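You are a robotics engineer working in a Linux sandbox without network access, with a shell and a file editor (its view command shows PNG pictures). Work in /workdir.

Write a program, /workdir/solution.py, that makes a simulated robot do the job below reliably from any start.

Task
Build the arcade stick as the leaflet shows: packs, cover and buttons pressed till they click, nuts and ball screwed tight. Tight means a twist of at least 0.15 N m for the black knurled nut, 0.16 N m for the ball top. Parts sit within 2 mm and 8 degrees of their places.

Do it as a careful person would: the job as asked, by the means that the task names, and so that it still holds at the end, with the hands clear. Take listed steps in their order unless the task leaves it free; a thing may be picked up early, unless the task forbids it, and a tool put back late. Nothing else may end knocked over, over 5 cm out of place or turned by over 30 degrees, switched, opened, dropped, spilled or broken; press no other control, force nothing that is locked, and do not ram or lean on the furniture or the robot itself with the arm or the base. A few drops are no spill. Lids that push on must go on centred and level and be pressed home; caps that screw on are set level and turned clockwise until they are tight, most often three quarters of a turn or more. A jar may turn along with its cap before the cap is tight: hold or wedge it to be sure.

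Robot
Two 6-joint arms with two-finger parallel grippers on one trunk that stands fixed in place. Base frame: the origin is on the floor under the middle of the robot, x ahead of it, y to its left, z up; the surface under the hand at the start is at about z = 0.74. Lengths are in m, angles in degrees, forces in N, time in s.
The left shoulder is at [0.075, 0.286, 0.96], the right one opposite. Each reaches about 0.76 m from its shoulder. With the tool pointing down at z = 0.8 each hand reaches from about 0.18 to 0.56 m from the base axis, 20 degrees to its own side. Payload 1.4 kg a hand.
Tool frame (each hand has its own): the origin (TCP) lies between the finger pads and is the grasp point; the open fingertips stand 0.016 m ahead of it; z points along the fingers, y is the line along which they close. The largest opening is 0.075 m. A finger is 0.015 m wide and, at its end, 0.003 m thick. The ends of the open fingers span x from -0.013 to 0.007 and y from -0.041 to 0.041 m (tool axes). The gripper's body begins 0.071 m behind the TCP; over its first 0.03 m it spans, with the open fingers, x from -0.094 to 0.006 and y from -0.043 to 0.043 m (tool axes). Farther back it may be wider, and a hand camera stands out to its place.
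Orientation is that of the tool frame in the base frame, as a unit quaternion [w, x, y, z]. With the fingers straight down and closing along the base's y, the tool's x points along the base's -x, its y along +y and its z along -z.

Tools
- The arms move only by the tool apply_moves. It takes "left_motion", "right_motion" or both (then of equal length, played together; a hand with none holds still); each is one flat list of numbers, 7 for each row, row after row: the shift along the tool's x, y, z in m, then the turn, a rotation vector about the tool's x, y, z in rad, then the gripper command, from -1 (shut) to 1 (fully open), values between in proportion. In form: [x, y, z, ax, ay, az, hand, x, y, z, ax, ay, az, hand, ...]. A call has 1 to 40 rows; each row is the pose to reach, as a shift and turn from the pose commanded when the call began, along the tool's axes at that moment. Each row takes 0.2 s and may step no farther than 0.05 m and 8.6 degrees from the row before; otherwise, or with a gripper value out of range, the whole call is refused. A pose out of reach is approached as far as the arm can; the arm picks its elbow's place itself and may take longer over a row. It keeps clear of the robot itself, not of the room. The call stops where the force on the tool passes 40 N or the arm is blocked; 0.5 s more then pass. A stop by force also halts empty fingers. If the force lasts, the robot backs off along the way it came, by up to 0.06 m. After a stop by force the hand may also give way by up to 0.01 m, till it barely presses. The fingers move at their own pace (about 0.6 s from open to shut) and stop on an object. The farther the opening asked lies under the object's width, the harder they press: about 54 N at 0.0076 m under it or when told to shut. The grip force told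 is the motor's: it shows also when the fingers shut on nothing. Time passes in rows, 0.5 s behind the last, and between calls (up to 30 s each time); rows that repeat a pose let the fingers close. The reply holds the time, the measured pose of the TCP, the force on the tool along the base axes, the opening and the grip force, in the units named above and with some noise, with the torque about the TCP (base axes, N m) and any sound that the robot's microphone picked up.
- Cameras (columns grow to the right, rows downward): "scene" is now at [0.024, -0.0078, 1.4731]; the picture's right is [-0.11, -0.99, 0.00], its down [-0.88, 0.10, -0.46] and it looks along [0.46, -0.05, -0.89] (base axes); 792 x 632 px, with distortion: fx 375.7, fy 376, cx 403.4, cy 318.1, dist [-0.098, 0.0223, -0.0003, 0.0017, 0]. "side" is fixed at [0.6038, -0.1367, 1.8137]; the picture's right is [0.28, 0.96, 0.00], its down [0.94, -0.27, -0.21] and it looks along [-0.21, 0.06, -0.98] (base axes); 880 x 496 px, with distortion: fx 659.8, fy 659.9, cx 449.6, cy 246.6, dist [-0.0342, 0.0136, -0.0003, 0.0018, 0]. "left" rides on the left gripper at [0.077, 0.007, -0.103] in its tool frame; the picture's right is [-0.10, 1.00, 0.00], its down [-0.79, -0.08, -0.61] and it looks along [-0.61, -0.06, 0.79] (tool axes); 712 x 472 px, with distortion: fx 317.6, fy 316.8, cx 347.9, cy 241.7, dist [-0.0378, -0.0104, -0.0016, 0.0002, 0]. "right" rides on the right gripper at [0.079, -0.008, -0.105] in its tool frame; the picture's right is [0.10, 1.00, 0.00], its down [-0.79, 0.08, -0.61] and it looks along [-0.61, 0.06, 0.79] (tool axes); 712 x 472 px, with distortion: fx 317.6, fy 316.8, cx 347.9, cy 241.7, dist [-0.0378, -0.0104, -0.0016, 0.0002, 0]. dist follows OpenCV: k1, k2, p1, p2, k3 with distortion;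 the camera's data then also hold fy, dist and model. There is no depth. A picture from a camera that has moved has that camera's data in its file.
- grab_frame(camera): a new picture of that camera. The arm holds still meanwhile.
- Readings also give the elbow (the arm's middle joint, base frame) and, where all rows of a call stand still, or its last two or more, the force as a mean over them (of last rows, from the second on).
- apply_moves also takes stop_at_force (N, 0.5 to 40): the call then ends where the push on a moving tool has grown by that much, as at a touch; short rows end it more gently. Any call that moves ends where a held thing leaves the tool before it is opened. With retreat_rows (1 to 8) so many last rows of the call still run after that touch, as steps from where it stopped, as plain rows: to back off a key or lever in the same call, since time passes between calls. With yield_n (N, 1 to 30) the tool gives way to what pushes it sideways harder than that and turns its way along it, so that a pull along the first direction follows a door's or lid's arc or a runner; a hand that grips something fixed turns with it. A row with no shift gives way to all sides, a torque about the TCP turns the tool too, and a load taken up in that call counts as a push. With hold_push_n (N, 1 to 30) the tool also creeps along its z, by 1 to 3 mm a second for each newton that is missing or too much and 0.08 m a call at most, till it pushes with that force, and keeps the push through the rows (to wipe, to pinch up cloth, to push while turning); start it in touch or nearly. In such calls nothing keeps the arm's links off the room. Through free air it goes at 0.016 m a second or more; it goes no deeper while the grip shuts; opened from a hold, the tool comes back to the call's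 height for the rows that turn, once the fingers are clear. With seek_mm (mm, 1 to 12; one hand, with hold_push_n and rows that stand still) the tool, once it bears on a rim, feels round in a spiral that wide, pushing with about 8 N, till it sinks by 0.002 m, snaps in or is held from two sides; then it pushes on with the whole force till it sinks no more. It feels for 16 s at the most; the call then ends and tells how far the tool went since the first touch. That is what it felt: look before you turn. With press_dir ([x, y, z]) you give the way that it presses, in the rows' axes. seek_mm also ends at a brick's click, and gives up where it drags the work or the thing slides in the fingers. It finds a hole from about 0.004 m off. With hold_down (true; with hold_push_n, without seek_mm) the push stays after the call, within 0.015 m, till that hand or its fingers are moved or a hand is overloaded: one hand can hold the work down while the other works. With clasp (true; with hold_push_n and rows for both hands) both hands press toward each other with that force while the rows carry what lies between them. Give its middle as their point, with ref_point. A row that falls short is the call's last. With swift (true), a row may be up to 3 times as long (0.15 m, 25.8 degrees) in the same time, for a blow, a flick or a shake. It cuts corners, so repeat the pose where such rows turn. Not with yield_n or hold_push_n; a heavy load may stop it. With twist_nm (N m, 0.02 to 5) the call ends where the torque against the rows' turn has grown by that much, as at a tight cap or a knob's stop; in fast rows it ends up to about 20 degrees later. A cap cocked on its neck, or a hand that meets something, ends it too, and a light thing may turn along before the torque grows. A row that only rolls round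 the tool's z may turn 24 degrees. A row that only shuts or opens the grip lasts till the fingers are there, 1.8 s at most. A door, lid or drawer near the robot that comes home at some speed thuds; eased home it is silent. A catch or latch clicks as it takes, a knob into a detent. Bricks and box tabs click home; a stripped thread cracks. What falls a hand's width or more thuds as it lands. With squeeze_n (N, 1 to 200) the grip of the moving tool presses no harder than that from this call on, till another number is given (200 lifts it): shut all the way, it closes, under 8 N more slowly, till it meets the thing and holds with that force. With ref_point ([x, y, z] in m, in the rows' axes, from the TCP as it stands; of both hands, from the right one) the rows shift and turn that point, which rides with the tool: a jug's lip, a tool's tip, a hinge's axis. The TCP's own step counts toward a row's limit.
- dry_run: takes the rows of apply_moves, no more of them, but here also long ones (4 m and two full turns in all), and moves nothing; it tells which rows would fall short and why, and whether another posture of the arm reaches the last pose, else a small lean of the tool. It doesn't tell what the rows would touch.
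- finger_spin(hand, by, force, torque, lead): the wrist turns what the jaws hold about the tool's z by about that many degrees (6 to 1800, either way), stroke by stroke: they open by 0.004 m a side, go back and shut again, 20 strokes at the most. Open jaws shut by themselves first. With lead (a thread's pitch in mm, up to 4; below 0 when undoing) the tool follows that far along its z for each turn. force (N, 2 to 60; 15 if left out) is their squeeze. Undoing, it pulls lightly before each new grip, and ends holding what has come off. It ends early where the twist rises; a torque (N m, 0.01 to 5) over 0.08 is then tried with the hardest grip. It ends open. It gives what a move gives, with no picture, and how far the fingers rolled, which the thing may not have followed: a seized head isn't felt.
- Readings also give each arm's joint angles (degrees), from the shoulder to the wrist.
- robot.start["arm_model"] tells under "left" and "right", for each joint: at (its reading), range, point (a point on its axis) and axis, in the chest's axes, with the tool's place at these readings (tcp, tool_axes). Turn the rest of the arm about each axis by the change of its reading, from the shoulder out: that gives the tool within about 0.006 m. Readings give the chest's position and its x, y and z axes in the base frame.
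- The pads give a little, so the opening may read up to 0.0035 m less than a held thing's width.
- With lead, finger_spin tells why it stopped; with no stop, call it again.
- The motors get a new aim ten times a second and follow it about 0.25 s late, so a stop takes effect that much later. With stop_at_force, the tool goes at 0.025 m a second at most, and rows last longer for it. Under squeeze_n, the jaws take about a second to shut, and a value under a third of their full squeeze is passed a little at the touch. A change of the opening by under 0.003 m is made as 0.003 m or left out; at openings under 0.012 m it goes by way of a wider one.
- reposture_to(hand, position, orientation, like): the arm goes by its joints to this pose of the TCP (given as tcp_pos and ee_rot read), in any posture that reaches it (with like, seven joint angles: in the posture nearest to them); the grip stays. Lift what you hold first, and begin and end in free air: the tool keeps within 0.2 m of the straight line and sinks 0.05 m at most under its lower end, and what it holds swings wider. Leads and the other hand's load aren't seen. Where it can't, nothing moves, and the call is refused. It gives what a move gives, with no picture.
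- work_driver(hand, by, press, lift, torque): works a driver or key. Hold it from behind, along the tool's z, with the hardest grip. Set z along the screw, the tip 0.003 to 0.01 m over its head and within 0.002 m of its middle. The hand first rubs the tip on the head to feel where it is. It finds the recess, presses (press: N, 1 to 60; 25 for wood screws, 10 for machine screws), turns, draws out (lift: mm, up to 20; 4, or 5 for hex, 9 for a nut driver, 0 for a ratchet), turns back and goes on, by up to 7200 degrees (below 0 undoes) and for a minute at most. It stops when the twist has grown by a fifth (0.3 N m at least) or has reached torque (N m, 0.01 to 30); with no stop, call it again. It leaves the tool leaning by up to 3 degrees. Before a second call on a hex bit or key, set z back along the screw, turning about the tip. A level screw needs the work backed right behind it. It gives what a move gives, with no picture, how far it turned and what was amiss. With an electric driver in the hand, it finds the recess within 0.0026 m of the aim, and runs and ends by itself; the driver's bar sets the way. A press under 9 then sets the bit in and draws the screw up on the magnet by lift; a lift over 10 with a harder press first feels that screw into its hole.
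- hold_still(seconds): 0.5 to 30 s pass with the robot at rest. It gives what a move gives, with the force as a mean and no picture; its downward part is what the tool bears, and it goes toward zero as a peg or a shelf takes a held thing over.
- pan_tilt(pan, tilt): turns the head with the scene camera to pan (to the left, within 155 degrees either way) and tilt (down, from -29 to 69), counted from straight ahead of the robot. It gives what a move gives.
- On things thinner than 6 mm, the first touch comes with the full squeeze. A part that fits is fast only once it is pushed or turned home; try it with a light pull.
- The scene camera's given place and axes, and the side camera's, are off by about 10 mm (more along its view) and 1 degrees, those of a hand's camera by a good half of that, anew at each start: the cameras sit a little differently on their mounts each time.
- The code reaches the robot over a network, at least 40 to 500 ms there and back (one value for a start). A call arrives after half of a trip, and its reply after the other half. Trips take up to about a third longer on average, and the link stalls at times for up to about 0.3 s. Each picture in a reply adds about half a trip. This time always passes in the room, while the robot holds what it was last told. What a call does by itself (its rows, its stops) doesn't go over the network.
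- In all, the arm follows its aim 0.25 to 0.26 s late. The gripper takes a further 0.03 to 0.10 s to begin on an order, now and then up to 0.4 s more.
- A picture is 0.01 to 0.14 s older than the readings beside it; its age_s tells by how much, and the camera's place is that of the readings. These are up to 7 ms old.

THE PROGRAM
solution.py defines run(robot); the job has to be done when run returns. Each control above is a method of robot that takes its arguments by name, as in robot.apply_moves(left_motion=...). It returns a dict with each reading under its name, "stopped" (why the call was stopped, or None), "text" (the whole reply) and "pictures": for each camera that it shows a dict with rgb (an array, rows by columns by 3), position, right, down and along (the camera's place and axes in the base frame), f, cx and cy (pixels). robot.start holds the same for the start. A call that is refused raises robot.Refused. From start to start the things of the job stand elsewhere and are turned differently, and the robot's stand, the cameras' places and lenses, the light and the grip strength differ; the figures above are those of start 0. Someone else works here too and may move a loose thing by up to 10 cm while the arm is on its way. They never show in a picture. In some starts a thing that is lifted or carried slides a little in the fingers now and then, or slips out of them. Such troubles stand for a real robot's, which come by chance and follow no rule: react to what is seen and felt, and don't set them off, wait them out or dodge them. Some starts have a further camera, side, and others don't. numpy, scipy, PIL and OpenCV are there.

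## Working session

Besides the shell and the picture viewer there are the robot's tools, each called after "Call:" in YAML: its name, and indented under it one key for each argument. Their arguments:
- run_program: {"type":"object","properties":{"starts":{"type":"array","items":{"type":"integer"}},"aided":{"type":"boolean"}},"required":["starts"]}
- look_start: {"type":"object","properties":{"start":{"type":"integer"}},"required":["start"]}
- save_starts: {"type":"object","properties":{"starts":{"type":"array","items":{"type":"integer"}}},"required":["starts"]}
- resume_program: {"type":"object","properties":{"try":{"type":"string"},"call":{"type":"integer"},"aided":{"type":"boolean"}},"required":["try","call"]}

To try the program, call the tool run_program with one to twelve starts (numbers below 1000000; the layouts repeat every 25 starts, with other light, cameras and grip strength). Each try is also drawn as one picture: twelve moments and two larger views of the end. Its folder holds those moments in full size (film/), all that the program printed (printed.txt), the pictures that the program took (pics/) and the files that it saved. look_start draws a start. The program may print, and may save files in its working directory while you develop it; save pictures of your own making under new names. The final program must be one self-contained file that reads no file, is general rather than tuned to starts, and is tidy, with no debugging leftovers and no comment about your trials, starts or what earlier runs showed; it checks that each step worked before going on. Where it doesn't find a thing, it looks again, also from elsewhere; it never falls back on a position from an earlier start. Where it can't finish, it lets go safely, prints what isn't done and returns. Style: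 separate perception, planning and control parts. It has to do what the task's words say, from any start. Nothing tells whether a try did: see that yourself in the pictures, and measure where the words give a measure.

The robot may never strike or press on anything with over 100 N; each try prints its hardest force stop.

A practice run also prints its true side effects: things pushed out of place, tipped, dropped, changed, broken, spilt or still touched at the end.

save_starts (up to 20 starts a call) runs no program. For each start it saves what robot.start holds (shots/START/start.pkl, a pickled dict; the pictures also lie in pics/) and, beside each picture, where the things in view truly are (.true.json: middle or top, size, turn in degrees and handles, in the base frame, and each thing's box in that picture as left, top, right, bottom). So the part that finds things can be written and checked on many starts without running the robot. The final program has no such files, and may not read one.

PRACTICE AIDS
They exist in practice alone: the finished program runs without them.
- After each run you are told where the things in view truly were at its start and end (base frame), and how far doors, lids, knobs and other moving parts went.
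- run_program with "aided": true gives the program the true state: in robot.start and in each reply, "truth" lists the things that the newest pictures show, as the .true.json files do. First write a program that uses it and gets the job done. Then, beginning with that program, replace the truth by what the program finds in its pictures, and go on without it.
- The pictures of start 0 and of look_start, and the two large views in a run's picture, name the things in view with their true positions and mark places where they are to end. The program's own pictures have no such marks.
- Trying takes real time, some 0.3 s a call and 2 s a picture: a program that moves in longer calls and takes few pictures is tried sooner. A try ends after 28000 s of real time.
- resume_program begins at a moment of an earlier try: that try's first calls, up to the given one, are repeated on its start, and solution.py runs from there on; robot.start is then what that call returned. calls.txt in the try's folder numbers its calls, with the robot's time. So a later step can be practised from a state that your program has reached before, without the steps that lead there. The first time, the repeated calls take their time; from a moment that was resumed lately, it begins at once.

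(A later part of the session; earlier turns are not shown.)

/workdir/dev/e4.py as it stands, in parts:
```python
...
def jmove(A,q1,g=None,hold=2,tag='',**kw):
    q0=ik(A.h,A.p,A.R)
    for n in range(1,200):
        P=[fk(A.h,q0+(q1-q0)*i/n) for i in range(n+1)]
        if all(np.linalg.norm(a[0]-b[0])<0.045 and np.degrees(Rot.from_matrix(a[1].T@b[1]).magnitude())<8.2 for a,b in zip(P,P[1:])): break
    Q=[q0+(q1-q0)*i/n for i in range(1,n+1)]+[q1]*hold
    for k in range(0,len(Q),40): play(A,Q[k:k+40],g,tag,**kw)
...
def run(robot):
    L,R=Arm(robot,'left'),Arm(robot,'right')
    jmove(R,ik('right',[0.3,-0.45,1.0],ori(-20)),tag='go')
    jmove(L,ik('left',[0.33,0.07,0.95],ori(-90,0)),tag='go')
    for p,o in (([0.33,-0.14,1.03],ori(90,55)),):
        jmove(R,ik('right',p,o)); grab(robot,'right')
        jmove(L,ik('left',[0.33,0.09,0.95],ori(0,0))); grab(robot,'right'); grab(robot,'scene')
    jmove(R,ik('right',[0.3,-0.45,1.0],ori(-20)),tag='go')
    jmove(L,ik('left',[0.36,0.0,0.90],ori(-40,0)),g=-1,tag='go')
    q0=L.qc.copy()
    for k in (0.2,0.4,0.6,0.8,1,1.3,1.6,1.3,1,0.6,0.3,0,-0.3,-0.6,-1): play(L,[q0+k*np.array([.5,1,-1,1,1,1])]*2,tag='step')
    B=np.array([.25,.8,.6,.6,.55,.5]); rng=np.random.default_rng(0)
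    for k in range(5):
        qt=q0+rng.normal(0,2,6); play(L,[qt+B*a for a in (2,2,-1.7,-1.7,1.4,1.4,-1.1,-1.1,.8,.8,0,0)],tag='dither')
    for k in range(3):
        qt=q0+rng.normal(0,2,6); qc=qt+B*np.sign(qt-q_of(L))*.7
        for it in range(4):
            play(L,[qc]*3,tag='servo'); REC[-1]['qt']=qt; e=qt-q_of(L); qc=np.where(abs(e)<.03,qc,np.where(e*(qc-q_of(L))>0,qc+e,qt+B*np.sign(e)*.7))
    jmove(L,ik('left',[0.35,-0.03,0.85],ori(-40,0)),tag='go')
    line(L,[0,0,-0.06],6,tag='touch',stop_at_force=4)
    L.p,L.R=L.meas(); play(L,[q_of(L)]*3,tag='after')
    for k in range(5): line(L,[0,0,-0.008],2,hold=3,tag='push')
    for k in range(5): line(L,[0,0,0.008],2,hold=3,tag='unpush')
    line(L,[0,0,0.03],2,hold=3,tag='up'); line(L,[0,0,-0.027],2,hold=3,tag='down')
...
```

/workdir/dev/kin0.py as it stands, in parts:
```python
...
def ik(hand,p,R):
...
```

```bash
cd /workdir && cat dev/core0.py dev/caseba.py dev/kinfit.py dev/fingba.py; cat /tmp/t.py
```

```text
import numpy as np, cv2, pickle, sys, time
from scipy.spatial.transform import Rotation as Rot
from scipy.optimize import least_squares
np.set_printoptions(precision=3,suppress=True,linewidth=190)
MM=1e-3
def rotvec_matrix(w): return cv2.Rodrigues(np.asarray(w,float))[0]
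def matrix_rotvec(R): return Rot.from_matrix(R).as_rotvec()
def pose(R=None,p=(0,0,0)):
    T=np.eye(4)
    if R is not None: T[:3,:3]=R
    T[:3,3]=p; return T
def inv(T): return pose(T[:3,:3].T,-T[:3,:3].T@T[:3,3])
def carry(T,P): return np.asarray(P,float)@T[:3,:3].T+T[:3,3]
def twist(x): return pose(rotvec_matrix(x[3:6]),x[:3])
def untwist(T): return np.r_[T[:3,3],matrix_rotvec(T[:3,:3])]
def unit(v): return v/np.maximum(np.linalg.norm(v,axis=-1,keepdims=True),1e-12)
def rz(d): return rotvec_matrix([0,0,np.radians(d)])
def ry(d): return rotvec_matrix([0,np.radians(d),0])
def rx(d): return rotvec_matrix([np.radians(d),0,0])
def quat_R(q): return Rot.from_quat([q[1],q[2],q[3],q[0]]).as_matrix()
class Picture:
    def __init__(s,pic):
        s.rgb=np.asarray(pic['rgb']); s.told=pose(Rot.from_matrix(np.array([pic['right'],pic['down'],pic['along']]).T).as_matrix(),pic['position'])
        s.K=np.array([[pic['f'],0,pic['cx']],[0,pic['fy'],pic['cy']],[0,0,1]]); s.dist=np.array(pic['dist'],float)
        s.colour=cv2.GaussianBlur(s.rgb.astype(np.float32),(0,0),0.7); s.grey=s.colour.mean(2); s.usable=np.ones(s.grey.shape,np.uint8)
    def project(s,X):
        z=np.maximum(X[...,2],1e-3); x=X[...,0]/z; y=X[...,1]/z; r2=np.minimum(x*x+y*y,3)
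        k1,k2,p1,p2,k3=s.dist; g=1+k1*r2+k2*r2*r2
        return np.stack([s.K[0,0]*(x*g+2*p1*x*y+p2*(r2+2*x*x))+s.K[0,2],s.K[1,1]*(y*g+p1*(r2+2*y*y)+2*p2*x*y)+s.K[1,2]],-1)
    def rays(s,uv):
        x=cv2.undistortPointsIter(np.asarray(uv,float).reshape(-1,1,2),s.K,s.dist,None,None,(3,30,1e-9))[:,0]; return np.c_[x,np.ones(len(x))]
def sample(img,uv,mode=cv2.INTER_LINEAR):
    uv=np.asarray(uv,np.float32)
    if uv.ndim==2: return cv2.remap(img,uv[None],None,mode)[0]
    return cv2.remap(img,uv,None,mode)
def find_edges(img,uv,n,reach,floor=4):
    st=np.arange(-reach-1,reach+1.01,0.5); t=n[:,::-1]*[1,-1]
    pts=uv[:,None]+st[None,:,None]*n[:,None]
    prof=(sample(img,pts)*2+sample(img,pts+t[:,None])+sample(img,pts-t[:,None]))/4
    d=prof[:,2:]-prof[:,:-2]; st=st[1:-1]
    mid=d[:,1:-1]; pk=(mid>=d[:,:-2])&(mid>d[:,2:])&(mid>floor)
    sc=np.where(pk,np.sqrt(np.maximum(mid,0))*np.exp(-0.5*(st[1:-1]/reach)**2),0)
    k=sc.argmax(1); i=np.arange(len(k)); a,b,c=d[i,k],d[i,k+1],d[i,k+2]
    off=st[k+1]+0.25*(a-c)/np.minimum(a-2*b+c,-1e-6)
    return off,np.where(sc[i,k]>0,b,0)
exec(open('dev/core0.py').read())
G0=np.r_[np.ravel([[-4.8,-9.2],[9.8,-46.6],[10.6,-83.6],[5.5,-119.5],[-44.1,-8.5],[-28.6,-45.9],[-27.9,-82.9],[-32.9,-119.6],[62.2,-47.4],[62.5,-84.0],[62.7,-120.2]]),15.2,12.2,
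 47,76,77,129.5, 47.5,76,24,68, -53,-10,71.5,115.5, -77.6,-73.9,-134.6,15.5, -95,95,-150,150]
def case_pts(g):
    P=[];N=[];I=[]
    a=np.linspace(0,2*np.pi,24,endpoint=False); c=np.c_[np.cos(a),np.sin(a)]
    for k in range(11): P.append(g[2*k:2*k+2]+c*g[22+(k>7)]); N.append(c); I+=[k]*24
    for k in range(5):
        x0,x1,y0,y1=g[24+4*k:28+4*k]; sg=-1 if k==4 else 1
        nx,ny=[(6,10),(6,10),(8,8),(0,24),(24,36)][k]
        tx=(np.arange(nx)+1)/(nx+1); ty=(np.arange(ny)+1)/(ny+1)
        for x,s in ((x0,-1),(x1,1)):
            if k==4 and s==1: continue
            P.append(np.c_[np.full(ny,x),y0+(y1-y0)*ty]); N.append(np.tile([s*sg,0],(ny,1))); I+=[11+k]*ny
        for y,s in ((y0,-1),(y1,1)):
            P.append(np.c_[x0+(x1-x0)*tx,np.full(nx,y)]); N.append(np.tile([0,s*sg],(nx,1))); I+=[11+k]*nx
    P=np.vstack(P)*MM; N=np.vstack(N); z=np.zeros((len(P),1))
    return np.hstack([P,z]),np.hstack([N,z]),np.array(I)
def template(g,res):
    xs=np.arange(-115,115.1,res); ys=np.arange(-170,170.1,res); X,Y=np.meshgrid(xs,ys,indexing='ij')
    T=((abs(X)<95)&(abs(Y)<150)).astype(np.float32)*.6+.4
    for k in range(11): T[np.hypot(X-g[2*k],Y-g[2*k+1])<g[22+(k>7)]]=0
    for k in range(3):
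        x0,x1,y0,y1=g[24+4*k:28+4*k]; T[(X>x0)&(X<x1)&(Y>y0)&(Y<y1)]=0
    return cv2.GaussianBlur(T,(0,0),1)-cv2.GaussianBlur(T,(0,0),5)
def coarse(pic,Tcam,Tcase,g):
    res=2; T=template(g,res); best=(-1e9,)
    xs=np.arange(-115-60,115+60.1,res); ys=np.arange(-170-60,170+60.1,res); X,Y=np.meshgrid(xs,ys,indexing='ij')
    lg=np.log(pic.grey+15)
    for th in (-6,-3,0,3,6):
        for dz in (-0.015,0,0.015):
            C=Tcase@pose(rz(th),(0,0,dz)); uv=pic.project(carry(inv(Tcam)@C,np.stack([X*MM,Y*MM,0*X],-1)))
            m=sample(pic.usable,uv,cv2.INTER_NEAREST).astype(np.float32); I=sample(lg,uv)*m
            B=(cv2.GaussianBlur(I,(0,0),1)/(cv2.GaussianBlur(m,(0,0),1)+1e-4)-cv2.GaussianBlur(I,(0,0),5)/(cv2.GaussianBlur(m,(0,0),5)+1e-4))*m
            S=cv2.matchTemplate(np.clip(B,-.5,.5),T,cv2.TM_CCORR); i,j=np.unravel_index(S.argmax(),S.shape)
            if S[i,j]>best[0]: best=(S[i,j],C@pose(None,((i-30)*res*MM,(j-30)*res*MM,0)))
    return inv(Tcam)@best[1]
def measure(pic,T,P,N,reach):
    uv=pic.project(carry(T,P)); tg=np.cross(N,[0,0,1]); t=unit(pic.project(carry(T,P+tg*1e-4))-uv); n=t[:,::-1]*[1,-1]
    n*=np.sign(((pic.project(carry(T,P+N*1e-4))-uv)*n).sum(1))[:,None]
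    off,s=find_edges(pic.grey,uv,n,reach,6); vis=sample(pic.usable,uv,cv2.INTER_NEAREST)>0
    return uv+n*off[:,None],n,(s>0)&vis,vis
def fitpose(pic,T,g,reaches=(10,7,5,3,2,2)):
    P,N,I=case_pts(g)
    for reach in reaches:
        e,n,ok,vis=measure(pic,T,P,N,reach)
        for it in range(3):
            f=lambda T:((pic.project(carry(T,P))-e)*n).sum(1)
            r=f(T); J=np.array([(f(T@twist(d*1e-6))-r)/1e-6 for d in np.eye(6)]).T
            w=ok/(1+(r/(0.25*reach))**2); H=J.T@(J*w[:,None])
            T=T@twist(-np.linalg.solve(H+np.diag([1e4]*3+[1e2]*3),J.T@(w*r)))
    good=ok&(abs(r)<1)
    return T,H,good.sum(),vis.sum(),np.sqrt((r[good]**2).mean())
def load(run):
    L=[l for l in pickle.load(open(run+'/log.pkl','rb')) if l[1]!='scene']; out=[]
    for h in ('left','right'):
        ls=[l for l in L if l[1]==h]; mx=np.percentile([l[2]['pictures'][h]['rgb'].mean(2) for l in ls],75,axis=0)
        m=cv2.morphologyEx((mx<95).astype(np.uint8),cv2.MORPH_OPEN,np.ones((2,2))); n,lab=cv2.connectedComponents(m); m=(lab==lab[460,360]).astype(np.uint8); m[370:]=1
        us=1-cv2.dilate(m,np.ones((11,11))); us[:4]=0; us[:,:4]=0; us[:,-4:]=0
        for l in ls:
            p=Picture(l[2]['pictures'][h]); p.usable=us; p.colour=None; p.hand=h; p.last=l[3]; p.qc=l[4]; p.q0=l[5]; out.append(p)
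    return out
OFF={0:(0,0),9:(0,.1),20:(.1,.15),4:(.1,0)}
if __name__=='__main__':
    pics=[]; g=G0.copy()
    for s,(dx,dy) in OFF.items():
        for p in load(f'runs/005_start{s}'):
            p.start=s; p.T=coarse(p,p.told,pose(None,(0.40+dx,-0.09+dy,0.79)),g); pics.append(p)
    for rnd in range(5):
        for p in pics: p.T,p.H,p.good,p.vis,p.rms=fitpose(p,p.T,g,(10,7,5,3,2,2) if rnd<3 else (2,2))
        print('round',rnd,'rms',np.median([p.rms for p in pics]),'frac',np.percentile([p.good/p.vis for p in pics],[0,5,25,50]))
        P,N,I=case_pts(g); dP=[(case_pts(g+d*1e-3)[0]-P)/1e-3 for d in np.eye(len(g))]
        A=np.eye(len(g))*1e-3; b=np.zeros(len(g))
        for k in (40,42,43): A[k,k]+=1e7
        for p in pics:
            if p.good/p.vis<(0.3 if rnd<1 else 0.6): continue
            reach=(5,3,2,2,2)[rnd]
            e,n,ok,vis=measure(p,p.T,P,N,reach); f=lambda T,P:((p.project(carry(T,P))-e)*n).sum(1)
            r=f(p.T,P); J=np.array([(f(p.T@twist(d*1e-6),P)-r)/1e-6 for d in np.eye(6)]).T
            JP=np.array([(f(p.T,P+d*1e-6)-r)/1e-6 for d in np.eye(3)]).T; Jg=np.array([(JP*d).sum(1) for d in dP]).T
            w=ok/(1+(r/(0.3*reach))**2); Hi=np.linalg.inv(J.T@(J*w[:,None])); C=Jg.T@(J*w[:,None])
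            A+=Jg.T@(Jg*w[:,None])-C@Hi@C.T; b+=Jg.T@(w*r)-C@Hi@(J.T@(w*r))
        g=g-np.linalg.solve(A,b)
    print(g[:22].reshape(-1,2).round(2).tolist(),g[22:24],g[24:].reshape(-1,4).round(2).tolist())
    print([(p.start,int(p.good),int(p.vis)) for p in pics if p.good/p.vis<.75])
    pickle.dump((g,[dict(start=p.start,hand=p.hand,T=p.T,H=p.H,good=p.good,vis=p.vis,told=p.told,last={k:v for k,v in p.last.items() if k not in('pictures','truth')},qc=p.qc,q0=p.q0) for p in pics]),open('dev/cal.pkl','wb'))
    # orthophoto
    xs=np.arange(110,-110,-.25); ys=np.arange(165,-165,-.25); X,Y=np.meshgrid(xs,ys,indexing='ij'); acc=[]
    for p in pics[:32:2]:
        uv=p.project(carry(p.T,np.stack([X*MM,Y*MM,0*X],-1))); im=sample(p.rgb,uv).astype(np.float16); im[sample(p.usable,uv,cv2.INTER_NEAREST)==0]=np.nan; acc.append(im)
    cv2.imwrite('v/a.png',np.nan_to_num(np.nanmean(np.array(acc),0,dtype=np.float32)).astype(np.uint8)[...,::-1])
exec(open('dev/core0.py').read()); exec(open('dev/kin0.py').read())
g,D=pickle.load(open('dev/cal.pkl','rb')); D=[d for d in D if d['good']/d['vis']>.8]
OFF={0:(0,0),9:(0,.1),20:(.1,.15),4:(.1,0)}
def chain(hand,q,dl=np.zeros(6)):
    s=SIDE[hand]; O=[];A=[]
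    R=rz(-s*q[0]); p=np.array([0.06,0.3*s,0.96]); O.append(p);A.append(-s*R[:,2]); p=p+R@[0.02,0,0]
    O.append(p);A.append(R[:,1]); R=R@ry(q[1]); p=p+R@[0,0,0.264+dl[0]]
    O.append(p);A.append(R[:,1]); R=R@ry(q[2]-90); p=p+R@[0.245+dl[1],0,0.06]
    O.append(p);A.append(R[:,1]); R=R@ry(q[3]); p=p+R@[0.074+dl[2],0,0]
    O.append(p);A.append(s*R[:,2]); R=R@rz(s*(q[4]-90)); p=p+R@[0.1663,0,0]
    O.append(p-R@[0.08,0,0]);A.append(-s*R[:,0]); R=R@rx(-s*q[5])@np.array([[0,0,1.],[0,1,0],[-1,0,0]])
    return pose(R,p+0.044*R[:,0]),np.array(O),np.array(A)
def torque(hand,q):
    T,O,A=chain(hand,q)
    M=[(1,(O[1]+O[2])/2,1.2),(2,(O[2]+O[3])/2,1.0),(3,O[4],0.45),(4,O[5],0.35),(5,carry(T,[-0.03,0,-0.095]),0.7)]
    return np.array([sum(A[j]@np.cross(c-O[j],[0,0,-9.81*m]) for k,c,m in M if k>=j) for j in range(6)])
for d in D:
    l=d['last']; h=d['hand']; d['tcp']=pose(quat_R(l[h+'_ee_rot']),l[h+'_tcp_pos'])
MT={}
for s in OFF:
    for h in SIDE:
        ds=[d for d in D if d['start']==s and d['hand']==h]
        X=[inv(d['tcp'])@d['told'] for d in ds]; M=X[0]@twist(np.mean([untwist(inv(X[0])@x) for x in X],0)); MT[s,h]=M
        for d in ds:
            T=d['told']@inv(M); d['q']=ik(h,T[:3,3],T[:3,:3]); d['tau']=torque(h,d['q']); d['dir']=np.sign(d['qc']-d['q0'])
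def fit(s,use,verbose=True):
    ds=[d for d in D if d['start']==s]
    SG=dict(off=[2]*6,mnt=[4]*3+[.7]*3,sag=[.3,.3,.3,1,1,1],back=[.3]*6,gb=[.3]*6,base=[2,2,2,.3,.3,.3],sin=[.5]*6,cos=[.5]*6,gain=[.01]*6,len=[1]*6)
    sg=np.concatenate([np.array(SG[k],float) for k in use]); n=len(sg)
    def unpack(x,h):
        v=x[4+(h=='right')*n:][:n]*sg; P={k:np.zeros(6) for k in SG}
        for i,k in enumerate(use): P[k]=v[6*i:6*i+6]
        return P
    def errs(x):
        C=pose(rz(x[3]),np.array([.40+OFF[s][0],-.09+OFF[s][1],.79])+x[:3]*MM); E=[]
        for d in ds:
            P=unpack(x,d['hand']); q=d['q']; u=np.array([MM]*3+[np.pi/180]*3)
            qt=q+P['off']+P['sag']*d['tau']+P['back']*d['dir']+P['gb']*np.tanh(d['tau']/0.05)+P['sin']*np.sin(np.radians(q))+P['cos']*np.cos(np.radians(q))+P['gain']*(q-[30,30,80,60,90,0])
            B=pose(None,[.06,.3*SIDE[d['hand']],.9]); Tt=B@twist(P['base']*u)@inv(B)@chain(d['hand'],qt,P['len']*MM)[0]@twist(P['mnt']*u)
            To=C@inv(d['T'])@inv(MT[s,d['hand']])
            E.append(np.r_[(Tt[:3,3]-To[:3,3])/MM,np.degrees(matrix_rotvec(Tt[:3,:3]@To[:3,:3].T))])
        return np.array(E)
    f=lambda x:np.r_[(errs(x)/[.4,.4,.4,.1,.1,.1]).ravel(),x[4:],x[:4]*.01]
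    x=np.zeros(4+2*n)
    for it in range(3):
        r=f(x); J=np.array([(f(x+e*1e-4)-r)/1e-4 for e in np.eye(len(x))]).T; x-=np.linalg.lstsq(J,r,rcond=None)[0]
    E=errs(x); print(s,use,'rms',np.sqrt((E**2).mean(0)),'case',x[:4])
    if verbose:
        for h in SIDE: print('    ',h,' '.join(f'{k}{np.round(v,2)}' for k,v in unpack(x,h).items() if k in use))
    return E,ds
if __name__=='__main__':
  for use in (['off','mnt'],['off','mnt','sag'],['off','mnt','sag','back'],['off','mnt','sag','gb'],['off','mnt','sag','back','gb','base','sin','cos','gain','len']):
    for s in OFF: fit(s,use,len(use)==4 or (len(use)>4 and s==0))
exec(open('dev/core0.py').read())
L=pickle.load(open('runs/004_start0/log.pkl','rb'))
def mount(told,l,h): return inv(pose(quat_R(l[h+'_ee_rot']),l[h+'_tcp_pos']))@told
p0=Picture(L[25][2]['pictures']['left']); M0=mount(p0.told,L[25][3],'left')
picks={ # finger A (y<0) at widths 75, 38, 0
 'tipo':[(281.5,218),(318,215),(359,211.5)],'k1':[(257.5,255),(302.5,250),(348,245.5)],'k2':[(177.5,338),(229,337.5),(290,334.5)],'base':[(167.5,357.5),(222.5,356.5),(286,356.5)],
 'tipi':[(286,218),(323,215),(363,211.5)],'i1':[(290,232),(326,230),None],'i2':[(291.5,275),(327,275),None],'i3':[(289,394),(327,392),None]}
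def tri(M,obs,sg):
    f=lambda v:np.concatenate([p0.project(carry(inv(M),np.array([v[0],sg*(v[1]+w/2),v[2]])))-o for o,w in zip(obs,(0.075,0.038,0)) if o is not None])
    r=least_squares(f,[0,0,0]); return r.x,r.fun
M=M0@pose(None,(0.0,0,-0.0105))
tipB=[(444,206),(405,208.5),(364,211)]; tipA=[(284,218),(320.5,215),(360.5,211.5)]
f=lambda x:np.r_[tri(M0@twist(x),tipA,-1)[0]-[0,.0015,.016],tri(M0@twist(x),tipB,1)[0]-[0,.0015,.016],x[3:]*.05]
r=least_squares(f,np.zeros(6),diff_step=None,x_scale=1e-3,jac=lambda x:np.array([(f(x+e*1e-4)-f(x))/1e-4 for e in np.eye(6)]).T); print(r.x*1000,r.fun*1000); M=M0@twist(r.x)
V={k:tri(M,o,-1)[0] for k,o in picks.items()}
for k in V: print(k,V[k]*1000,tri(M,picks[k],-1)[1])
names=list(V); G=np.array([V[k] for k in names]); G[5:,1]=0
for k in (5,6,7):
    d=M[:3,:3]@p0.rays([picks[names[k]][0]])[0]; t=(-0.0375-M[1,3])/d[1]; X=M[:3,3]+t*d; print(names[k],X*1000); G[k]=[X[0],0,X[2]]
SEG=[(0,1,8,0,1,1),(1,2,16,0,1,1),(2,3,4,0,1,1),(4,5,3,0.2,1,-1),(5,6,8,0,1,-1),(6,7,10,0,.6,-1),(0,4,1,0,1,-1)]
def fpts(G,w):
    P=[];Tg=[]
    for sg in (-1,1):
        for a,b,n,t0,t1,side in SEG:
            t=t0+(t1-t0)*(np.arange(n)+.5)/n; X=G[a]+np.outer(t,G[b]-G[a]); X[:,1]+=w/2
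            P.append(X*[1,sg,1]); Tg.append(np.tile(unit(G[b]-G[a])*[1,sg,1],(n,1))*side*sg)
    return np.vstack(P),np.vstack(Tg)
def meas(p,T,G,reach):
    P,Tg=fpts(G,p.w); uv=p.project(carry(T,P)); t=unit(p.project(carry(T,P+Tg*1e-4))-uv); n=t[:,::-1]*[1,-1]
    off,s=find_edges(p.grey,uv,n,reach,4); return uv+n*off[:,None],n,s>0
def coarse(p,M,G):
    best=(-1,); lg=np.log(p.grey+20); gx=cv2.Sobel(cv2.GaussianBlur(lg,(0,0),2),cv2.CV_32F,1,0)/8; gy=cv2.Sobel(cv2.GaussianBlur(lg,(0,0),2),cv2.CV_32F,0,1)/8
    P,Tg=fpts(G,p.w); T=inv(M); X=carry(T,P); uv=p.project(X); t=unit(p.project(carry(T,P+Tg*1e-4))-uv); n=t[:,::-1]*[1,-1]
    D=np.stack(np.meshgrid(np.arange(-9,9.1,1),np.arange(-9,9.1,1),np.arange(-20,20.1,2.5)),-1).reshape(-1,3)*MM
    U=p.project(X[None]+D[:,None]); S=np.clip(sample(gx,U)*n[:,0]+sample(gy,U)*n[:,1],-.02,.12).mean(1)
    return pose(None,D[S.argmax()])@T
groups=[]
def mk(pic,rgb,w):
    p=Picture(dict(pic,rgb=rgb)); p.w=w; p.colour=None; return p
for h,op,oth in (('left',range(24),range(24,28)),('right',range(28,41),range(41,45))):
    pic=L[op[0]][2]['pictures'][h]; ps=[mk(pic,np.percentile([L[i][2]['pictures'][h]['rgb'] for i in op],80,axis=0),0.075)]
    ps+=[mk(pic,L[i][2]['pictures'][h]['rgb'],L[i][3][h+'_gripper_width']) for i in oth[:3]]
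    groups.append([h,mount(ps[0].told,L[op[0]][3],h),ps])
for s in range(25):
    st=pickle.load(open(f'shots/{s}/start.pkl','rb'))
    for h in ('left','right'):
        p=mk(st['pictures'][h],st['pictures'][h]['rgb'],0.075); groups.append([h,mount(p.told,st,h),[p]])
Ts=[coarse(g[2][0],g[1],G) for g in groups]
SIG=np.array([.003,.003,.006,.008,.008,.008]); G0=G.copy()
for reach in (6,5,4,3,3,2,2,2,2):
    n=G.size; A=np.eye(n)/0.01**2; b=A@(G-G0).ravel(); keep=[]; back=[]
    for gi,(h,M,ps) in enumerate(groups):
        ms=[meas(p,Ts[gi],G,reach) for p in ps]; ok=np.concatenate([m[2] for m in ms])
        f=lambda T,G:np.concatenate([((p.project(carry(T,fpts(G,p.w)[0]))-m[0])*m[1]).sum(1) for p,m in zip(ps,ms)])
        for it in range(3):
            T=Ts[gi]; r=f(T,G); J=np.array([(f(twist(d*1e-6)@T,G)-r)/1e-6 for d in np.eye(6)]).T; w=ok/(1+(r/(0.2*reach))**2)/0.5**2
            pr=untwist(T@M); H=J.T@(J*w[:,None])+np.diag(1/SIG**2); gr=J.T@(w*r)+pr/SIG**2
            if it<2: Ts[gi]=twist(-np.linalg.solve(H,gr))@T
        keep.append(((ok&(abs(r)<.8)).mean(),np.median(abs(r[ok]))))
        if keep[-1][0]<.4: continue
        Jg=np.array([(f(T,G+d.reshape(-1,3)*1e-6)-r)/1e-6 for d in np.eye(n)]).T; C=Jg.T@(J*w[:,None]); Hi=np.linalg.inv(H)
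        A+=Jg.T@(Jg*w[:,None])-C@Hi@C.T; b+=Jg.T@(w*r)-C@Hi@gr; back.append((gi,Hi,gr,C))
    dg=-np.linalg.solve(A,b); G=G+dg.reshape(-1,3)
    for gi,Hi,gr,C in back: Ts[gi]=twist(-Hi@(gr+C.T@dg))@Ts[gi]
    print(reach,np.percentile(keep,[5,25,50],axis=0).ravel())
print(dict(zip(names,(G*1000).round(2).tolist())))
E=np.array([untwist(inv(g[1])@inv(T)) for T,g in zip(Ts,groups)])*([1000]*3+[57.3]*3)
print(E[:4]); print('mean',E[2::2].mean(0),E[3::2].mean(0),'sd',E.std(0),'max',abs(E).max(0))
for gi in (0,1): print(untwist(inv(Ts[gi])@inv(groups[gi][1]))*([1000]*3+[57.3]*3))
o=[]
for gi,k in ((0,0),(0,2),(1,0),(9,0)):
    p=groups[gi][2][k]; im=cv2.resize((255*(p.rgb/255.)**.6).astype(np.uint8)[180:400,130:630,::-1],None,fx=2,fy=2)
    for u in p.project(carry(Ts[gi],fpts(G,p.w)[0])): cv2.circle(im,(int(round((u[0]-130)*2+.5)),int(round((u[1]-180)*2+.5))),1,(0,0,255),-1)
    o.append(im)
cv2.imwrite('v/a.png',np.vstack([np.hstack(o[:2]),np.hstack(o[2:])]))
exec(open('dev/core0.py').read()); exec(open('dev/kin0.py').read())
np.set_printoptions(precision=2)
for r in pickle.load(open('runs/006_start0/rec.pkl','rb')):
    if r['hand']!='left': continue
    l=r['last']; pc=fk('left',r['qc'])[0]; p=np.array(l['left_tcp_pos'])
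    print(r['tag'],l['t'],'q-qc',r['q']-r['qc'],'dp',((p-pc)*1000).round(1),('q',r['q']) [1] if r['tag']=='step' else (p*1000).round(1),l['left_wrist_force'],l['left_ft_torque'] if 'push' in r['tag'] else '',l['stopped'] or '', (r['q']-r['qt'],((p-fk('left',r['qt'])[0])*1000).round(1)) if 'qt' in r else '')
    if r['tag'] in('touch','holdpush'): print([x for x in l['text'].split('\n') if not x.startswith(('left_','right_','chest','head'))])
```

```bash
cd /workdir && sed -i 's/qt=q0+rng.normal(0,2,6); play(L,\[qt+B/qt=q0+rng.normal(0,2,6); jmove(L,qt,hold=0,tag="pre"); play(L,[qt+B/; s/qt=q0+rng.normal(0,2,6); qc=qt+B\*np.sign(qt-q_of(L))\*.7/qt=q0+rng.normal(0,2,6); qc=qt+B*np.sign(qt-q_of(L))*.7; jmove(L,qc,hold=0,tag="pre")/; s/for a in (2,2,-1.7,-1.7,1.4,1.4,-1.1,-1.1,.8,.8,0,0)/for a in (1.6,1.6,0,-1.4,-1.4,0,1.2,1.2,0,-1.0,-1.0,.8,.8,0,0)/' dev/e4.py && python3 - <<'E'
s=open('/workdir/dev/e4.py').read()
a=s.index("    jmove(L,ik('left',[0.33,0.07,0.95]"); b=s.index("    jmove(L,ik('left',[0.36,0.0,0.90]")
s=s[:a]+s[b:]
open('/workdir/dev/e4.py','w').write(s)
E
cat dev/base0.py dev/kin0.py dev/e4.py > solution.py; sed -n '/^def run/,$p' solution.py
```

```text
def run(robot):
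    L,R=Arm(robot,'left'),Arm(robot,'right')
    jmove(R,ik('right',[0.3,-0.45,1.0],ori(-20)),tag='go')
    jmove(L,ik('left',[0.36,0.0,0.90],ori(-40,0)),g=-1,tag='go')
    q0=L.qc.copy()
    for k in (0.2,0.4,0.6,0.8,1,1.3,1.6,1.3,1,0.6,0.3,0,-0.3,-0.6,-1): play(L,[q0+k*np.array([.5,1,-1,1,1,1])]*2,tag='step')
    B=np.array([.25,.8,.6,.6,.55,.5]); rng=np.random.default_rng(0)
    for k in range(5):
        qt=q0+rng.normal(0,2,6); jmove(L,qt,hold=0,tag="pre"); play(L,[qt+B*a for a in (1.6,1.6,0,-1.4,-1.4,0,1.2,1.2,0,-1.0,-1.0,.8,.8,0,0)],tag='dither')
    for k in range(3):
        qt=q0+rng.normal(0,2,6); qc=qt+B*np.sign(qt-q_of(L))*.7; jmove(L,qc,hold=0,tag="pre")
        for it in range(4):
            play(L,[qc]*3,tag='servo'); REC[-1]['qt']=qt; e=qt-q_of(L); qc=np.where(abs(e)<.03,qc,np.where(e*(qc-q_of(L))>0,qc+e,qt+B*np.sign(e)*.7))
    jmove(L,ik('left',[0.35,-0.03,0.85],ori(-40,0)),tag='go')
    line(L,[0,0,-0.06],6,tag='touch',stop_at_force=4)
    L.p,L.R=L.meas(); play(L,[q_of(L)]*3,tag='after')
    for k in range(5): line(L,[0,0,-0.008],2,hold=3,tag='push')
    for k in range(5): line(L,[0,0,0.008],2,hold=3,tag='unpush')
    line(L,[0,0,0.03],2,hold=3,tag='up'); line(L,[0,0,-0.027],2,hold=3,tag='down')
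    play(L,[L.qc]*12,tag='holdpush',hold_push_n=20)
    play(L,[L.qc]*3,tag='after')
    line(L,[0,0,0.04],2,hold=3,tag='up')
    L.last=robot.reposture_to(hand='left',position=[0.33,0.1,0.9],orientation=[float(x) for x in R_quat(ori(-20))]); L.p,L.R=np.array([0.33,0.1,0.9]),ori(-20)
    L.qc=ik('left',L.p,L.R); play(L,[L.qc]*2,tag='repost')
    pickle.dump(REC,open('rec.pkl','wb')); dump()
```

Call:
run_program:
  starts: [0]

```text
start 0: the program ran to its end; ended at 94 s after 62 calls; force stops 0; side effects: none; picture: runs/007_start0/film.png
truly, at the start (base frame, m): lever unit middle [0.445, 0.125, 0.782], turned -90.0 degrees; shaft sleeve middle [0.262, -0.114, 0.762], turned 94.0 degrees; dust washer middle [0.335, 0.165, 0.758], turned -90.0 degrees; battery pack middle [0.45, 0.285, 0.756], turned 158.0 degrees; encoder module middle [0.491, 0.185, 0.757], turned 19.0 degrees; bay cover middle [0.27, 0.19, 0.755], turned -90.0 degrees; black knurled nut middle [0.296, -0.308, 0.755], turned 8.0 degrees; black knurled nut middle [0.264, 0.102, 0.755], turned -106.0 degrees; ball top middle [0.313, 0.333, 0.757], turned 159.0 degrees; small white button middle [0.407, -0.457, 0.762], turned -88.0 degrees; small orange button middle [0.228, -0.199, 0.762], turned 93.0 degrees; small white button middle [0.254, -0.441, 0.762], turned 30.0 degrees; large red button middle [0.468, -0.351, 0.762], turned 3.0 degrees; large yellow button middle [0.313, -0.438, 0.762], turned 146.0 degrees; large green button middle [0.404, -0.359, 0.762], turned 173.0 degrees; large blue button middle [0.246, -0.343, 0.762], turned 140.0 degrees
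truly, at the end (base frame, m): lever unit middle [0.445, 0.125, 0.782], turned -90.0 degrees; shaft sleeve middle [0.262, -0.114, 0.762], turned 94.0 degrees; dust washer middle [0.335, 0.165, 0.758], turned -90.0 degrees; battery pack middle [0.45, 0.285, 0.756], turned 158.0 degrees; encoder module middle [0.491, 0.185, 0.757], turned 19.0 degrees; bay cover middle [0.27, 0.19, 0.755], turned -90.0 degrees; black knurled nut middle [0.296, -0.308, 0.755], turned 8.0 degrees; black knurled nut middle [0.264, 0.102, 0.755], turned -106.0 degrees; ball top middle [0.313, 0.334, 0.757], turned 158.0 degrees; small white button middle [0.407, -0.457, 0.762], turned -88.0 degrees; small orange button middle [0.228, -0.199, 0.762], turned 93.0 degrees; small white button middle [0.254, -0.441, 0.762], turned 30.0 degrees; large red button middle [0.468, -0.351, 0.762], turned 3.0 degrees; large yellow button middle [0.313, -0.438, 0.762], turned 146.0 degrees; large green button middle [0.404, -0.359, 0.762], turned 173.0 degrees; large blue button middle [0.246, -0.343, 0.762], turned 140.0 degrees
```

```bash
cd /workdir && sed -i 's/006_start0/007_start0/' /tmp/t.py && python3 /tmp/t.py
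```

```text
go 4.9 q-qc [-0.14 -0.81  0.85  0.01  0.1   0.45] dp [-1.2  2.6  2.6] [358.8   2.6 902.6] [-1.7, 1.0, -0.6]   
step 5.9 q-qc [-0.18 -0.83  0.76 -0.04  0.01  0.31] dp [-0.7  2.3  3. ] [44.45 47.27 55.66 77.16 90.21  5.04] [-2.1, 2.0, 0.2]   
step 7.0 q-qc [-0.13 -0.92  0.79 -0.28 -0.14  0.05] dp [-0.5  1.1  3.4] [44.6  47.39 55.49 77.11 90.26  4.98] [-2.5, 2.6, -1.0]   
step 8.0 q-qc [-0.17 -1.19  1.05 -0.58 -0.3  -0.09] dp [-0.2  0.8  4.1] [44.66 47.31 55.56 77.02 90.3   5.04] [-1.1, 0.6, -0.5]   
step 9.1 q-qc [-0.25 -0.74  0.54 -0.05 -0.42 -0.27] dp [-0.3  1.5  3.3] [44.68 47.96 54.84 77.75 90.38  5.06] [-5.2, 5.2, -0.8]   
step 10.1 q-qc [-0.05 -0.88  0.6  -0.22 -0.22 -0.32] dp [-0.4  0.4  3.9] [44.98 48.02 54.7  77.77 90.78  5.21] [-2.0, 3.5, -0.9]   
step 11.1 q-qc [-0.23 -0.63  0.34 -0.16 -0.56 -0.28] dp [0.1 0.2 3.1] [44.95 48.58 54.14 78.14 90.74  5.55] [-2.4, 3.4, -1.1]   
step 12.2 q-qc [-0.15 -0.82  0.52 -0.14 -0.5  -0.2 ] dp [-0.6  0.3  3.8] [45.18 48.68 54.02 78.45 91.1   5.93] [-2.1, 2.9, -1.2]   
step 13.2 q-qc [-0.05 -0.45  0.08  0.13 -0.15  0.15] dp [-0.4  0.1  3. ] [45.13 48.75 53.88 78.42 91.15  5.98] [-0.8, 0.8, -0.6]   
step 14.3 q-qc [-0.06 -0.19 -0.19  0.33 -0.06  0.04] dp [-0.1  0.4  2.3] [44.97 48.71 53.92 78.33 90.94  5.57] [0.5, -0.7, 1.2]   
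step 15.3 q-qc [ 0.    0.06 -0.2   0.29  0.19  0.45] dp [-0.2  0.4  0.5] [44.84 48.57 54.3  77.89 90.79  5.58] [1.8, -0.8, 0.8]   
step 16.3 q-qc [ 0.16  0.39 -0.56  0.61  0.49  0.28] dp [-0.4  0.5 -0.3] [44.84 48.6  54.25 77.91 90.79  5.11] [1.1, -1.8, 1.2]   
step 17.4 q-qc [ 0.26  0.6  -0.4   0.44  0.58  0.27] dp [-0.9  0.3 -2.5] [44.79 48.51 54.71 77.43 90.58  4.81] [0.7, -2.1, 0.8]   
step 18.6 q-qc [ 0.09  0.8  -0.26  0.31  0.42  0.36] dp [-0.6  1.  -4.5] [44.47 48.41 55.15 77.01 90.12  4.59] [2.4, -2.4, -0.6]   
step 19.7 q-qc [ 0.24  1.11 -0.55  0.6   0.72  0.3 ] dp [-0.9  1.1 -5.4] [44.47 48.41 55.16 76.99 90.12  4.23] [0.5, -1.1, -0.4]   
step 20.7 q-qc [ 0.27  1.55 -1.12  0.85  0.5   0.28] dp [-1.  -0.2 -6.2] [44.3  48.45 54.98 76.85 89.5   3.81] [1.8, -2.6, 0.4]   
pre 21.6 q-qc [-0.29  0.53 -0.28  0.24  0.41 -0.4 ] dp [ 2.3  2.9 -2.5] [354.2   3.1 895. ] [-3.0, 3.0, -1.8]   
dither 25.3 q-qc [-0.03  0.37 -0.27  0.24  0.09 -0.03] dp [ 0.2  0.6 -1.4] [352.1   0.8 896.1] [0.6, -0.3, 0.7]   
pre 26.1 q-qc [-0.16 -0.88  0.5   0.44  0.05  0.45] dp [-1.2  2.8  4.8] [351.9 -23.6 894.8] [-0.7, 0.9, 1.1]   
dither 29.8 q-qc [ 0.    0.32 -0.18 -0.03  0.15  0.09] dp [ 0.6 -0.1 -1.7] [353.7 -26.5 888.3] [2.0, -2.0, 1.0]   
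pre 30.8 q-qc [ 0.03  1.73 -0.54  0.16 -0.03  0.16] dp [ -0.4  -0.3 -10.5] [394.   12.3 901.3] [-2.3, 1.0, -1.7]   
dither 34.5 q-qc [ 0.    0.27 -0.11  0.1   0.04  0.13] dp [-0.2  0.1 -1.5] [394.2  12.7 910.3] [-0.4, -0.9, 0.7]   
pre 35.5 q-qc [ 0.   -0.44 -1.07 -0.06  0.42 -0.04] dp [ 4.5 -2.8  6.5] [348.2  -1.2 895.6] [-2.6, 1.7, 0.3]   
dither 39.1 q-qc [ 0.07  0.39 -0.11  0.36 -0.    0.22] dp [-1.6  0.6 -1.9] [342.1   2.2 887.2] [-1.2, 0.8, -0.2]   
pre 40.0 q-qc [-0.29  1.28  0.25  0.71 -0.43  0.23] dp [-3.2  4.4 -9.7] [354.5 -16.9 893.4] [-2.2, 1.8, -1.4]   
dither 43.6 q-qc [ 0.01  0.4  -0.81  0.7  -0.    0.03] dp [-0.1 -0.   0.6] [357.6 -21.3 903.7] [-2.3, 2.3, -1.0]   
pre 44.6 q-qc [ 0.34  1.07 -0.17 -0.32 -0.35 -0.11] dp [-1.6 -3.2 -7.1] [366.5  13.5 900.5] [4.0, -3.1, 0.2]   
servo 45.9 q-qc [ 0.27  1.13 -0.22 -0.22 -0.4  -0.18] dp [-1.5 -2.7 -7.2] [366.6  14.  900.4] [1.2, -1.0, 0.0]   (array([ 0.1 ,  0.57,  0.2 ,  0.2 , -0.01,  0.17]), array([-2.2,  0.9, -4.5]))
servo 47.1 q-qc [ 0.24  1.17  0.45  0.29 -0.44  0.25] dp [-5.2  0.3 -9.7] [369.2  13.  904.4] [0.4, -0.9, 0.0]   (array([-0.03,  0.04,  0.03, -0.13, -0.06, -0.1 ]), array([ 0.4, -0.1, -0.5]))
servo 48.4 q-qc [ 0.06  0.69  0.27 -0.25 -0.31 -0.04] dp [-1.4 -0.6 -6. ] [368.   11.7 909. ] [-0.2, 0.1, -0.6]   (array([ 0.24, -0.49, -0.15,  0.17,  0.13,  0.31]), array([-0.8, -1.4,  4.1]))
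servo 49.6 q-qc [ 0.14 -0.98 -0.13  0.08  0.26  0.25] dp [ 0.5 -1.1  7.3] [368.7  12.1 906.5] [-1.0, 0.7, 0.0]   (array([ 0.08, -0.42,  0.29, -0.34, -0.13, -0.1 ]), array([-0.1, -1. ,  1.6]))
pre 50.5 q-qc [ 0.03 -0.45 -0.59 -0.46  0.77 -0.23] dp [ 5.  -1.7  4.3] [347.   11.7 899.2] [1.0, -0.9, 1.3]   
servo 51.7 q-qc [ 0.05 -0.57 -0.31 -0.58  0.87 -0.21] dp [ 4.7 -1.2  4. ] [346.7  12.2 898.9] [0.4, -0.2, 0.2]   (array([ 0.22, -0.01,  0.11, -0.16,  0.49,  0.14]), array([-0.1, -0.3, -0.6]))
servo 52.9 q-qc [ 0.04 -0.32  0.12 -0.19  0.56  0.48] dp [1.1 0.2 1.5] [345.7  12.2 899.4] [-1.8, 0.9, -0.1]   (array([-0.01,  0.24, -0.3 ,  0.39, -0.31,  0.13]), array([-1.1, -0.3, -0.1]))
servo 54.2 q-qc [ 0.02  0.6  -0.37  0.09 -0.29  0.35] dp [-0.4 -1.3 -2.6] [348.   12.2 898.7] [1.2, -1.8, 0.6]   (array([-0.03,  0.04,  0.05, -0.33,  0.09, -0.13]), array([ 1.2, -0.3, -0.8]))
servo 55.4 q-qc [-0.05  0.64  0.28 -0.15  0.27 -0.33] dp [ 0.1  1.8 -5.5] [345.5  12.  900. ] [-1.5, 1.8, -1.1]   (array([ 0.13,  0.04, -0.14,  0.27, -0.11,  0.02]), array([-1.3, -0.5,  0.5]))
pre 56.4 q-qc [-0.18 -0.57  0.07  0.56 -0.46 -0.24] dp [-1.2  1.6  4.3] [349.3 -10.1 887.9] [-1.1, 1.4, 1.2]   
servo 57.6 q-qc [-0.21 -0.62  0.16  0.52 -0.46 -0.27] dp [-1.1  1.9  4.3] [349.4  -9.8 887.9] [-0.8, 2.4, -1.0]   (array([-0.04, -0.06, -0.26,  0.1 , -0.07,  0.08]), array([ 0.5, -0.6,  1.4]))
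servo 58.8 q-qc [-0.22 -0.19 -0.79  0.6  -0.33  0.22] dp [ 1.2 -0.5  4.6] [349.7  -9.4 884.8] [-0.2, 1.8, 0.0]   (array([-0.01,  0.43, -0.37,  0.08,  0.13, -0.13]), array([ 0.8, -0.2, -1.7]))
servo 60.1 q-qc [-0.21  0.9  -1.04  0.61  0.41 -0.32] dp [ 2.7  1.5 -2.1] [349.3  -9.7 885. ] [1.9, -1.8, 0.0]   (array([ 0.01,  0.34, -0.26,  0.01,  0.02,  0.03]), array([ 0.4, -0.5, -1.5]))
servo 61.3 q-qc [-0.18  1.21 -1.28  0.61  0.41 -0.45] dp [ 3.   1.  -3.4] [349.2  -9.7 885.1] [0.7, -0.9, -0.1]   (array([ 0.03,  0.32, -0.24,  0.01,  0.03, -0.1 ]), array([ 0.3, -0.5, -1.4]))
go 62.6 q-qc [-0.16 -0.63  0.21  0.17  0.52  0.33] dp [1.5 2.  3.9] [351.5 -28.  853.9] [-0.4, 0.9, 0.1]   
touch 65.3 q-qc [-0.08 -2.32 -2.26  3.62  0.64  0.29] dp [ 3.8 -0.8 27.6] [353.8 -30.8 817.6] [-2.5, 2.0, 0.6]  stopped in row 5 (left hand): the force on the tool changed by as much as was asked; the commanded pose now lies on the row's line, as far along as the tool got 
['t: 65.3', "left joints allow a turn about the tool's z of: [130.0, -110.0]", "stopped in row 5 (left hand): the force on the tool changed by as much as was asked; the commanded pose now lies on the row's line, as far along as the tool got"]
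after 66.5 q-qc [-0.03 -0.03 -0.16  0.7  -0.01 -0.13] dp [-1.2  1.7  1.3] [352.6 -29.1 818.9] [-1.0, 1.6, 0.1]   
push 68.1 q-qc [ 0.06 -0.25 -1.4   1.91 -0.01 -0.08] dp [-0.4 -0.2  8.2] [353.4 -31.  817.8] [-0.5, 0.6, 0.6] [0.0, 0.04, 0.0]  
push 69.8 q-qc [ 0.05 -0.8  -2.07  3.13 -0.01 -0.09] dp [-0.4 -0.1 15.5] [353.4 -30.9 817.1] [0.1, 1.6, 4.2] [0.02, 0.05, 0.03]  
push 71.4 q-qc [ 0.   -1.74 -2.05  3.84 -0.15  0.  ] dp [-0.7  0.1 22.8] [353.1 -30.7 816.4] [2.3, -1.2, 9.3] [0.05, 0.05, -0.01]  
push 73.1 q-qc [ 0.03 -2.48 -2.46  4.89 -0.1   0.03] dp [-0.7  0.  30.4] [353.1 -30.8 816. ] [1.8, -2.4, 11.6] [0.05, 0.09, 0.02]  
push 74.7 q-qc [ 0.08 -3.27 -2.74  5.85 -0.05  0.08] dp [-0.9 -0.2 37.8] [352.9 -31.  815.4] [2.8, -1.5, 14.1] [0.12, 0.06, -0.01]  
unpush 76.3 q-qc [ 0.06 -2.59 -2.22  4.66 -0.05  0.06] dp [-0.8 -0.1 30.2] [353.  -30.9 815.8] [1.6, -1.3, 12.2] [0.08, 0.04, 0.03]  
unpush 78.0 q-qc [ 0.02 -2.   -1.62  3.47 -0.05  0.02] dp [-0.6  0.2 22.9] [353.2 -30.6 816.5] [2.8, 0.1, 9.0] [0.02, 0.05, 0.0]  
unpush 79.6 q-qc [ 0.02 -1.4  -0.96  2.21 -0.05  0.02] dp [-0.6  0.2 15.3] [353.2 -30.6 816.9] [-0.3, 0.1, 5.4] [-0.02, -0.02, 0.02]  
unpush 81.3 q-qc [-0.01 -0.71 -0.46  1.12 -0.1  -0.01] dp [-0.5  0.2  7.7] [353.3 -30.6 817.3] [-2.6, 2.1, 2.6] [-0.05, -0.02, 0.03]  
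unpush 82.9 q-qc [-0.01 -0.01 -0.21  0.83 -0.07 -0.01] dp [-1.7  1.7  1.4] [352.1 -29.1 819. ] [-2.2, 2.1, -0.8] [0.0, -0.02, 0.02]  
up 84.5 q-qc [ 0.04  1.24 -0.13  0.78 -0.1  -0.09] dp [-3.9  3.5 -8. ] [349.9 -27.3 839.6] [0.4, 1.1, -1.5]   
down 86.2 q-qc [ 0.12  0.16 -1.78  1.98 -0.06 -0.03] dp [-0.6 -0.9  6.7] [353.2 -31.7 827.3] [0.6, -1.2, 1.3]   
holdpush 89.2 q-qc [ 0.13  0.41  0.41 -0.98 -0.05 -0.01] dp [-0.2 -1.5 -5.2] [353.6 -32.3 815.4] [0.9, -0.9, 16.5] [0.1, 0.07, 0.04]  
['t: 89.2', "left joints allow a turn about the tool's z of: [130.0, -110.0]"]
after 90.5 q-qc [ 0.13  0.41  0.41 -0.98 -0.05 -0.01] dp [-0.2 -1.5 -5.2] [353.6 -32.3 815.4] [2.6, -2.3, 16.2]   
up 92.1 q-qc [ 0.05  1.95  6.3  -7.79 -0.11 -0.09] dp [ -1.7   0.9 -42.8] [352.1 -29.9 817.8] [-2.6, 2.6, -0.3]   
repost 94.3 q-qc [-0.08  0.38 -0.09 -0.14  0.31 -0.24] dp [ 1.4  0.9 -1.9] [331.4 100.9 898.1] [1.0, -0.9, 0.0]   
```

```bash
cd /workdir && ls v/r4 | tr '\n' ' '; cat dev/mont.py; cat shots/0/pics/000_scene.true.json | head -c 1500; ls shots/0/pics
```

```text
00lhole.png 01lhole.png 02lhole.png 03lhole.png 04bays.png 05lever.png 06lever.png 07lever.png 08lever.png 09enc.png 10enc.png 11batt.png 12batt.png 13ball.png 14ball.png 15ball.png 16ball.png 17washer.png 18washer.png 19cover.png 20cover.png 21cover.png 22nut.png 23nut.png 24fing.png 25fing.png 26fing.png 27fing.png 28holes.png 29holes.png 30holes.png 31holes.png 32holes.png 33sleeve.png 34sleeve.png 35btn.png 36btn.png 37btn.png 38btn.png 39lying.png 40lying.png 41fing.png 42fing.png 43fing.png 44fing.png import sys,cv2,numpy as np
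# usage: mont.py out cols scale [r] files...
out,cols,sc=sys.argv[1],int(sys.argv[2]),float(sys.argv[3]); fs=sys.argv[4:]
rot=fs[0]=='r'
if rot: fs=fs[1:]
crop=None
if fs[0].startswith('c:'): crop=list(map(int,fs[0][2:].split(','))); fs=fs[1:]
ims=[]
for f in fs:
    im=cv2.imread(f)
    if crop: im=im[crop[1]:crop[3],crop[0]:crop[2]]
    if rot: im=im[::-1,::-1]
    im=cv2.resize(np.ascontiguousarray(im),None,fx=sc,fy=sc,interpolation=cv2.INTER_CUBIC if sc>1 else cv2.INTER_AREA)
    cv2.putText(im,f.split('/')[-1][:-4],(3,14),0,0.45,(0,255,255),1); ims.append(im)
h=max(i.shape[0] for i in ims); w=max(i.shape[1] for i in ims)
rows=(len(ims)+cols-1)//cols
M=np.zeros((rows*h,cols*w,3),np.uint8)
for k,im in enumerate(ims): M[k//cols*h:k//cols*h+im.shape[0],k%cols*w:k%cols*w+im.shape[1]]=im
cv2.imwrite(out,M)
{"time_s": 0.0, "things": [{"name": "lever unit", "centre": [0.445, 0.125, 0.782], "size": [0.054, 0.104, 0.069], "yaw": -90.0, "tilt": 0, "foot_top_z": [0.748, 0.817], "box": [319, 314, 337, 323]}, {"name": "shaft sleeve", "centre": [0.262, -0.114, 0.762], "size": [0.014, 0.014, 0.029], "yaw": 94.0, "tilt": 0, "foot_top_z": [0.748, 0.777], "box": [440, 366, 448, 377]}, {"name": "dust washer", "centre": [0.335, 0.165, 0.758], "size": [0.038, 0.038, 0.002], "yaw": -90.0, "tilt": 0, "foot_top_z": [0.757, 0.759], "box": [298, 344, 308, 358]}, {"name": "battery pack", "centre": [0.45, 0.285, 0.756], "size": [0.048, 0.028, 0.018], "yaw": 158.0, "tilt": 20, "foot_top_z": [0.74, 0.772], "box": [244, 298, 266, 323]}, {"name": "encoder module", "centre": [0.491, 0.185, 0.757], "size": [0.042, 0.028, 0.018], "yaw": 19.0, "tilt": 0, "foot_top_z": [0.748, 0.766]}, {"name": "bay cover", "centre": [0.27, 0.19, 0.755], "size": [0.121, 0.042, 0.014], "yaw": -90.0, "tilt": 0, "foot_top_z":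 [0.748, 0.762], "box": [263, 370, 325, 398]}, {"name": "black knurled nut", "centre": [0.296, -0.308, 0.755], "size": [0.022, 0.022, 0.014], "yaw": 8.0, "tilt": 0, "foot_top_z": [0.748, 0.762], "box": [526, 342, 538, 353]}, {"name": "black knurled nut", "centre": [0.264, 0.102, 0.755], "size": [0.022, 0.022, 0.014], "yaw": -106.0, "tilt": 0, "foot_top_z": [0.748, 0.762], "box": [332, 377, 343, 388]}, {"name": "ball top", "centre": [0.313, 0.333, 0.757], "size": [0.035, 0.035, 0.033], "yaw": 159.0, "tilt": 1000_left.json
000_left.png
000_left.true.json
000_right.json
000_right.png
000_right.true.json
000_scene.json
000_scene.png
000_scene.true.json
000_side.json
000_side.png
000_side.true.json
```

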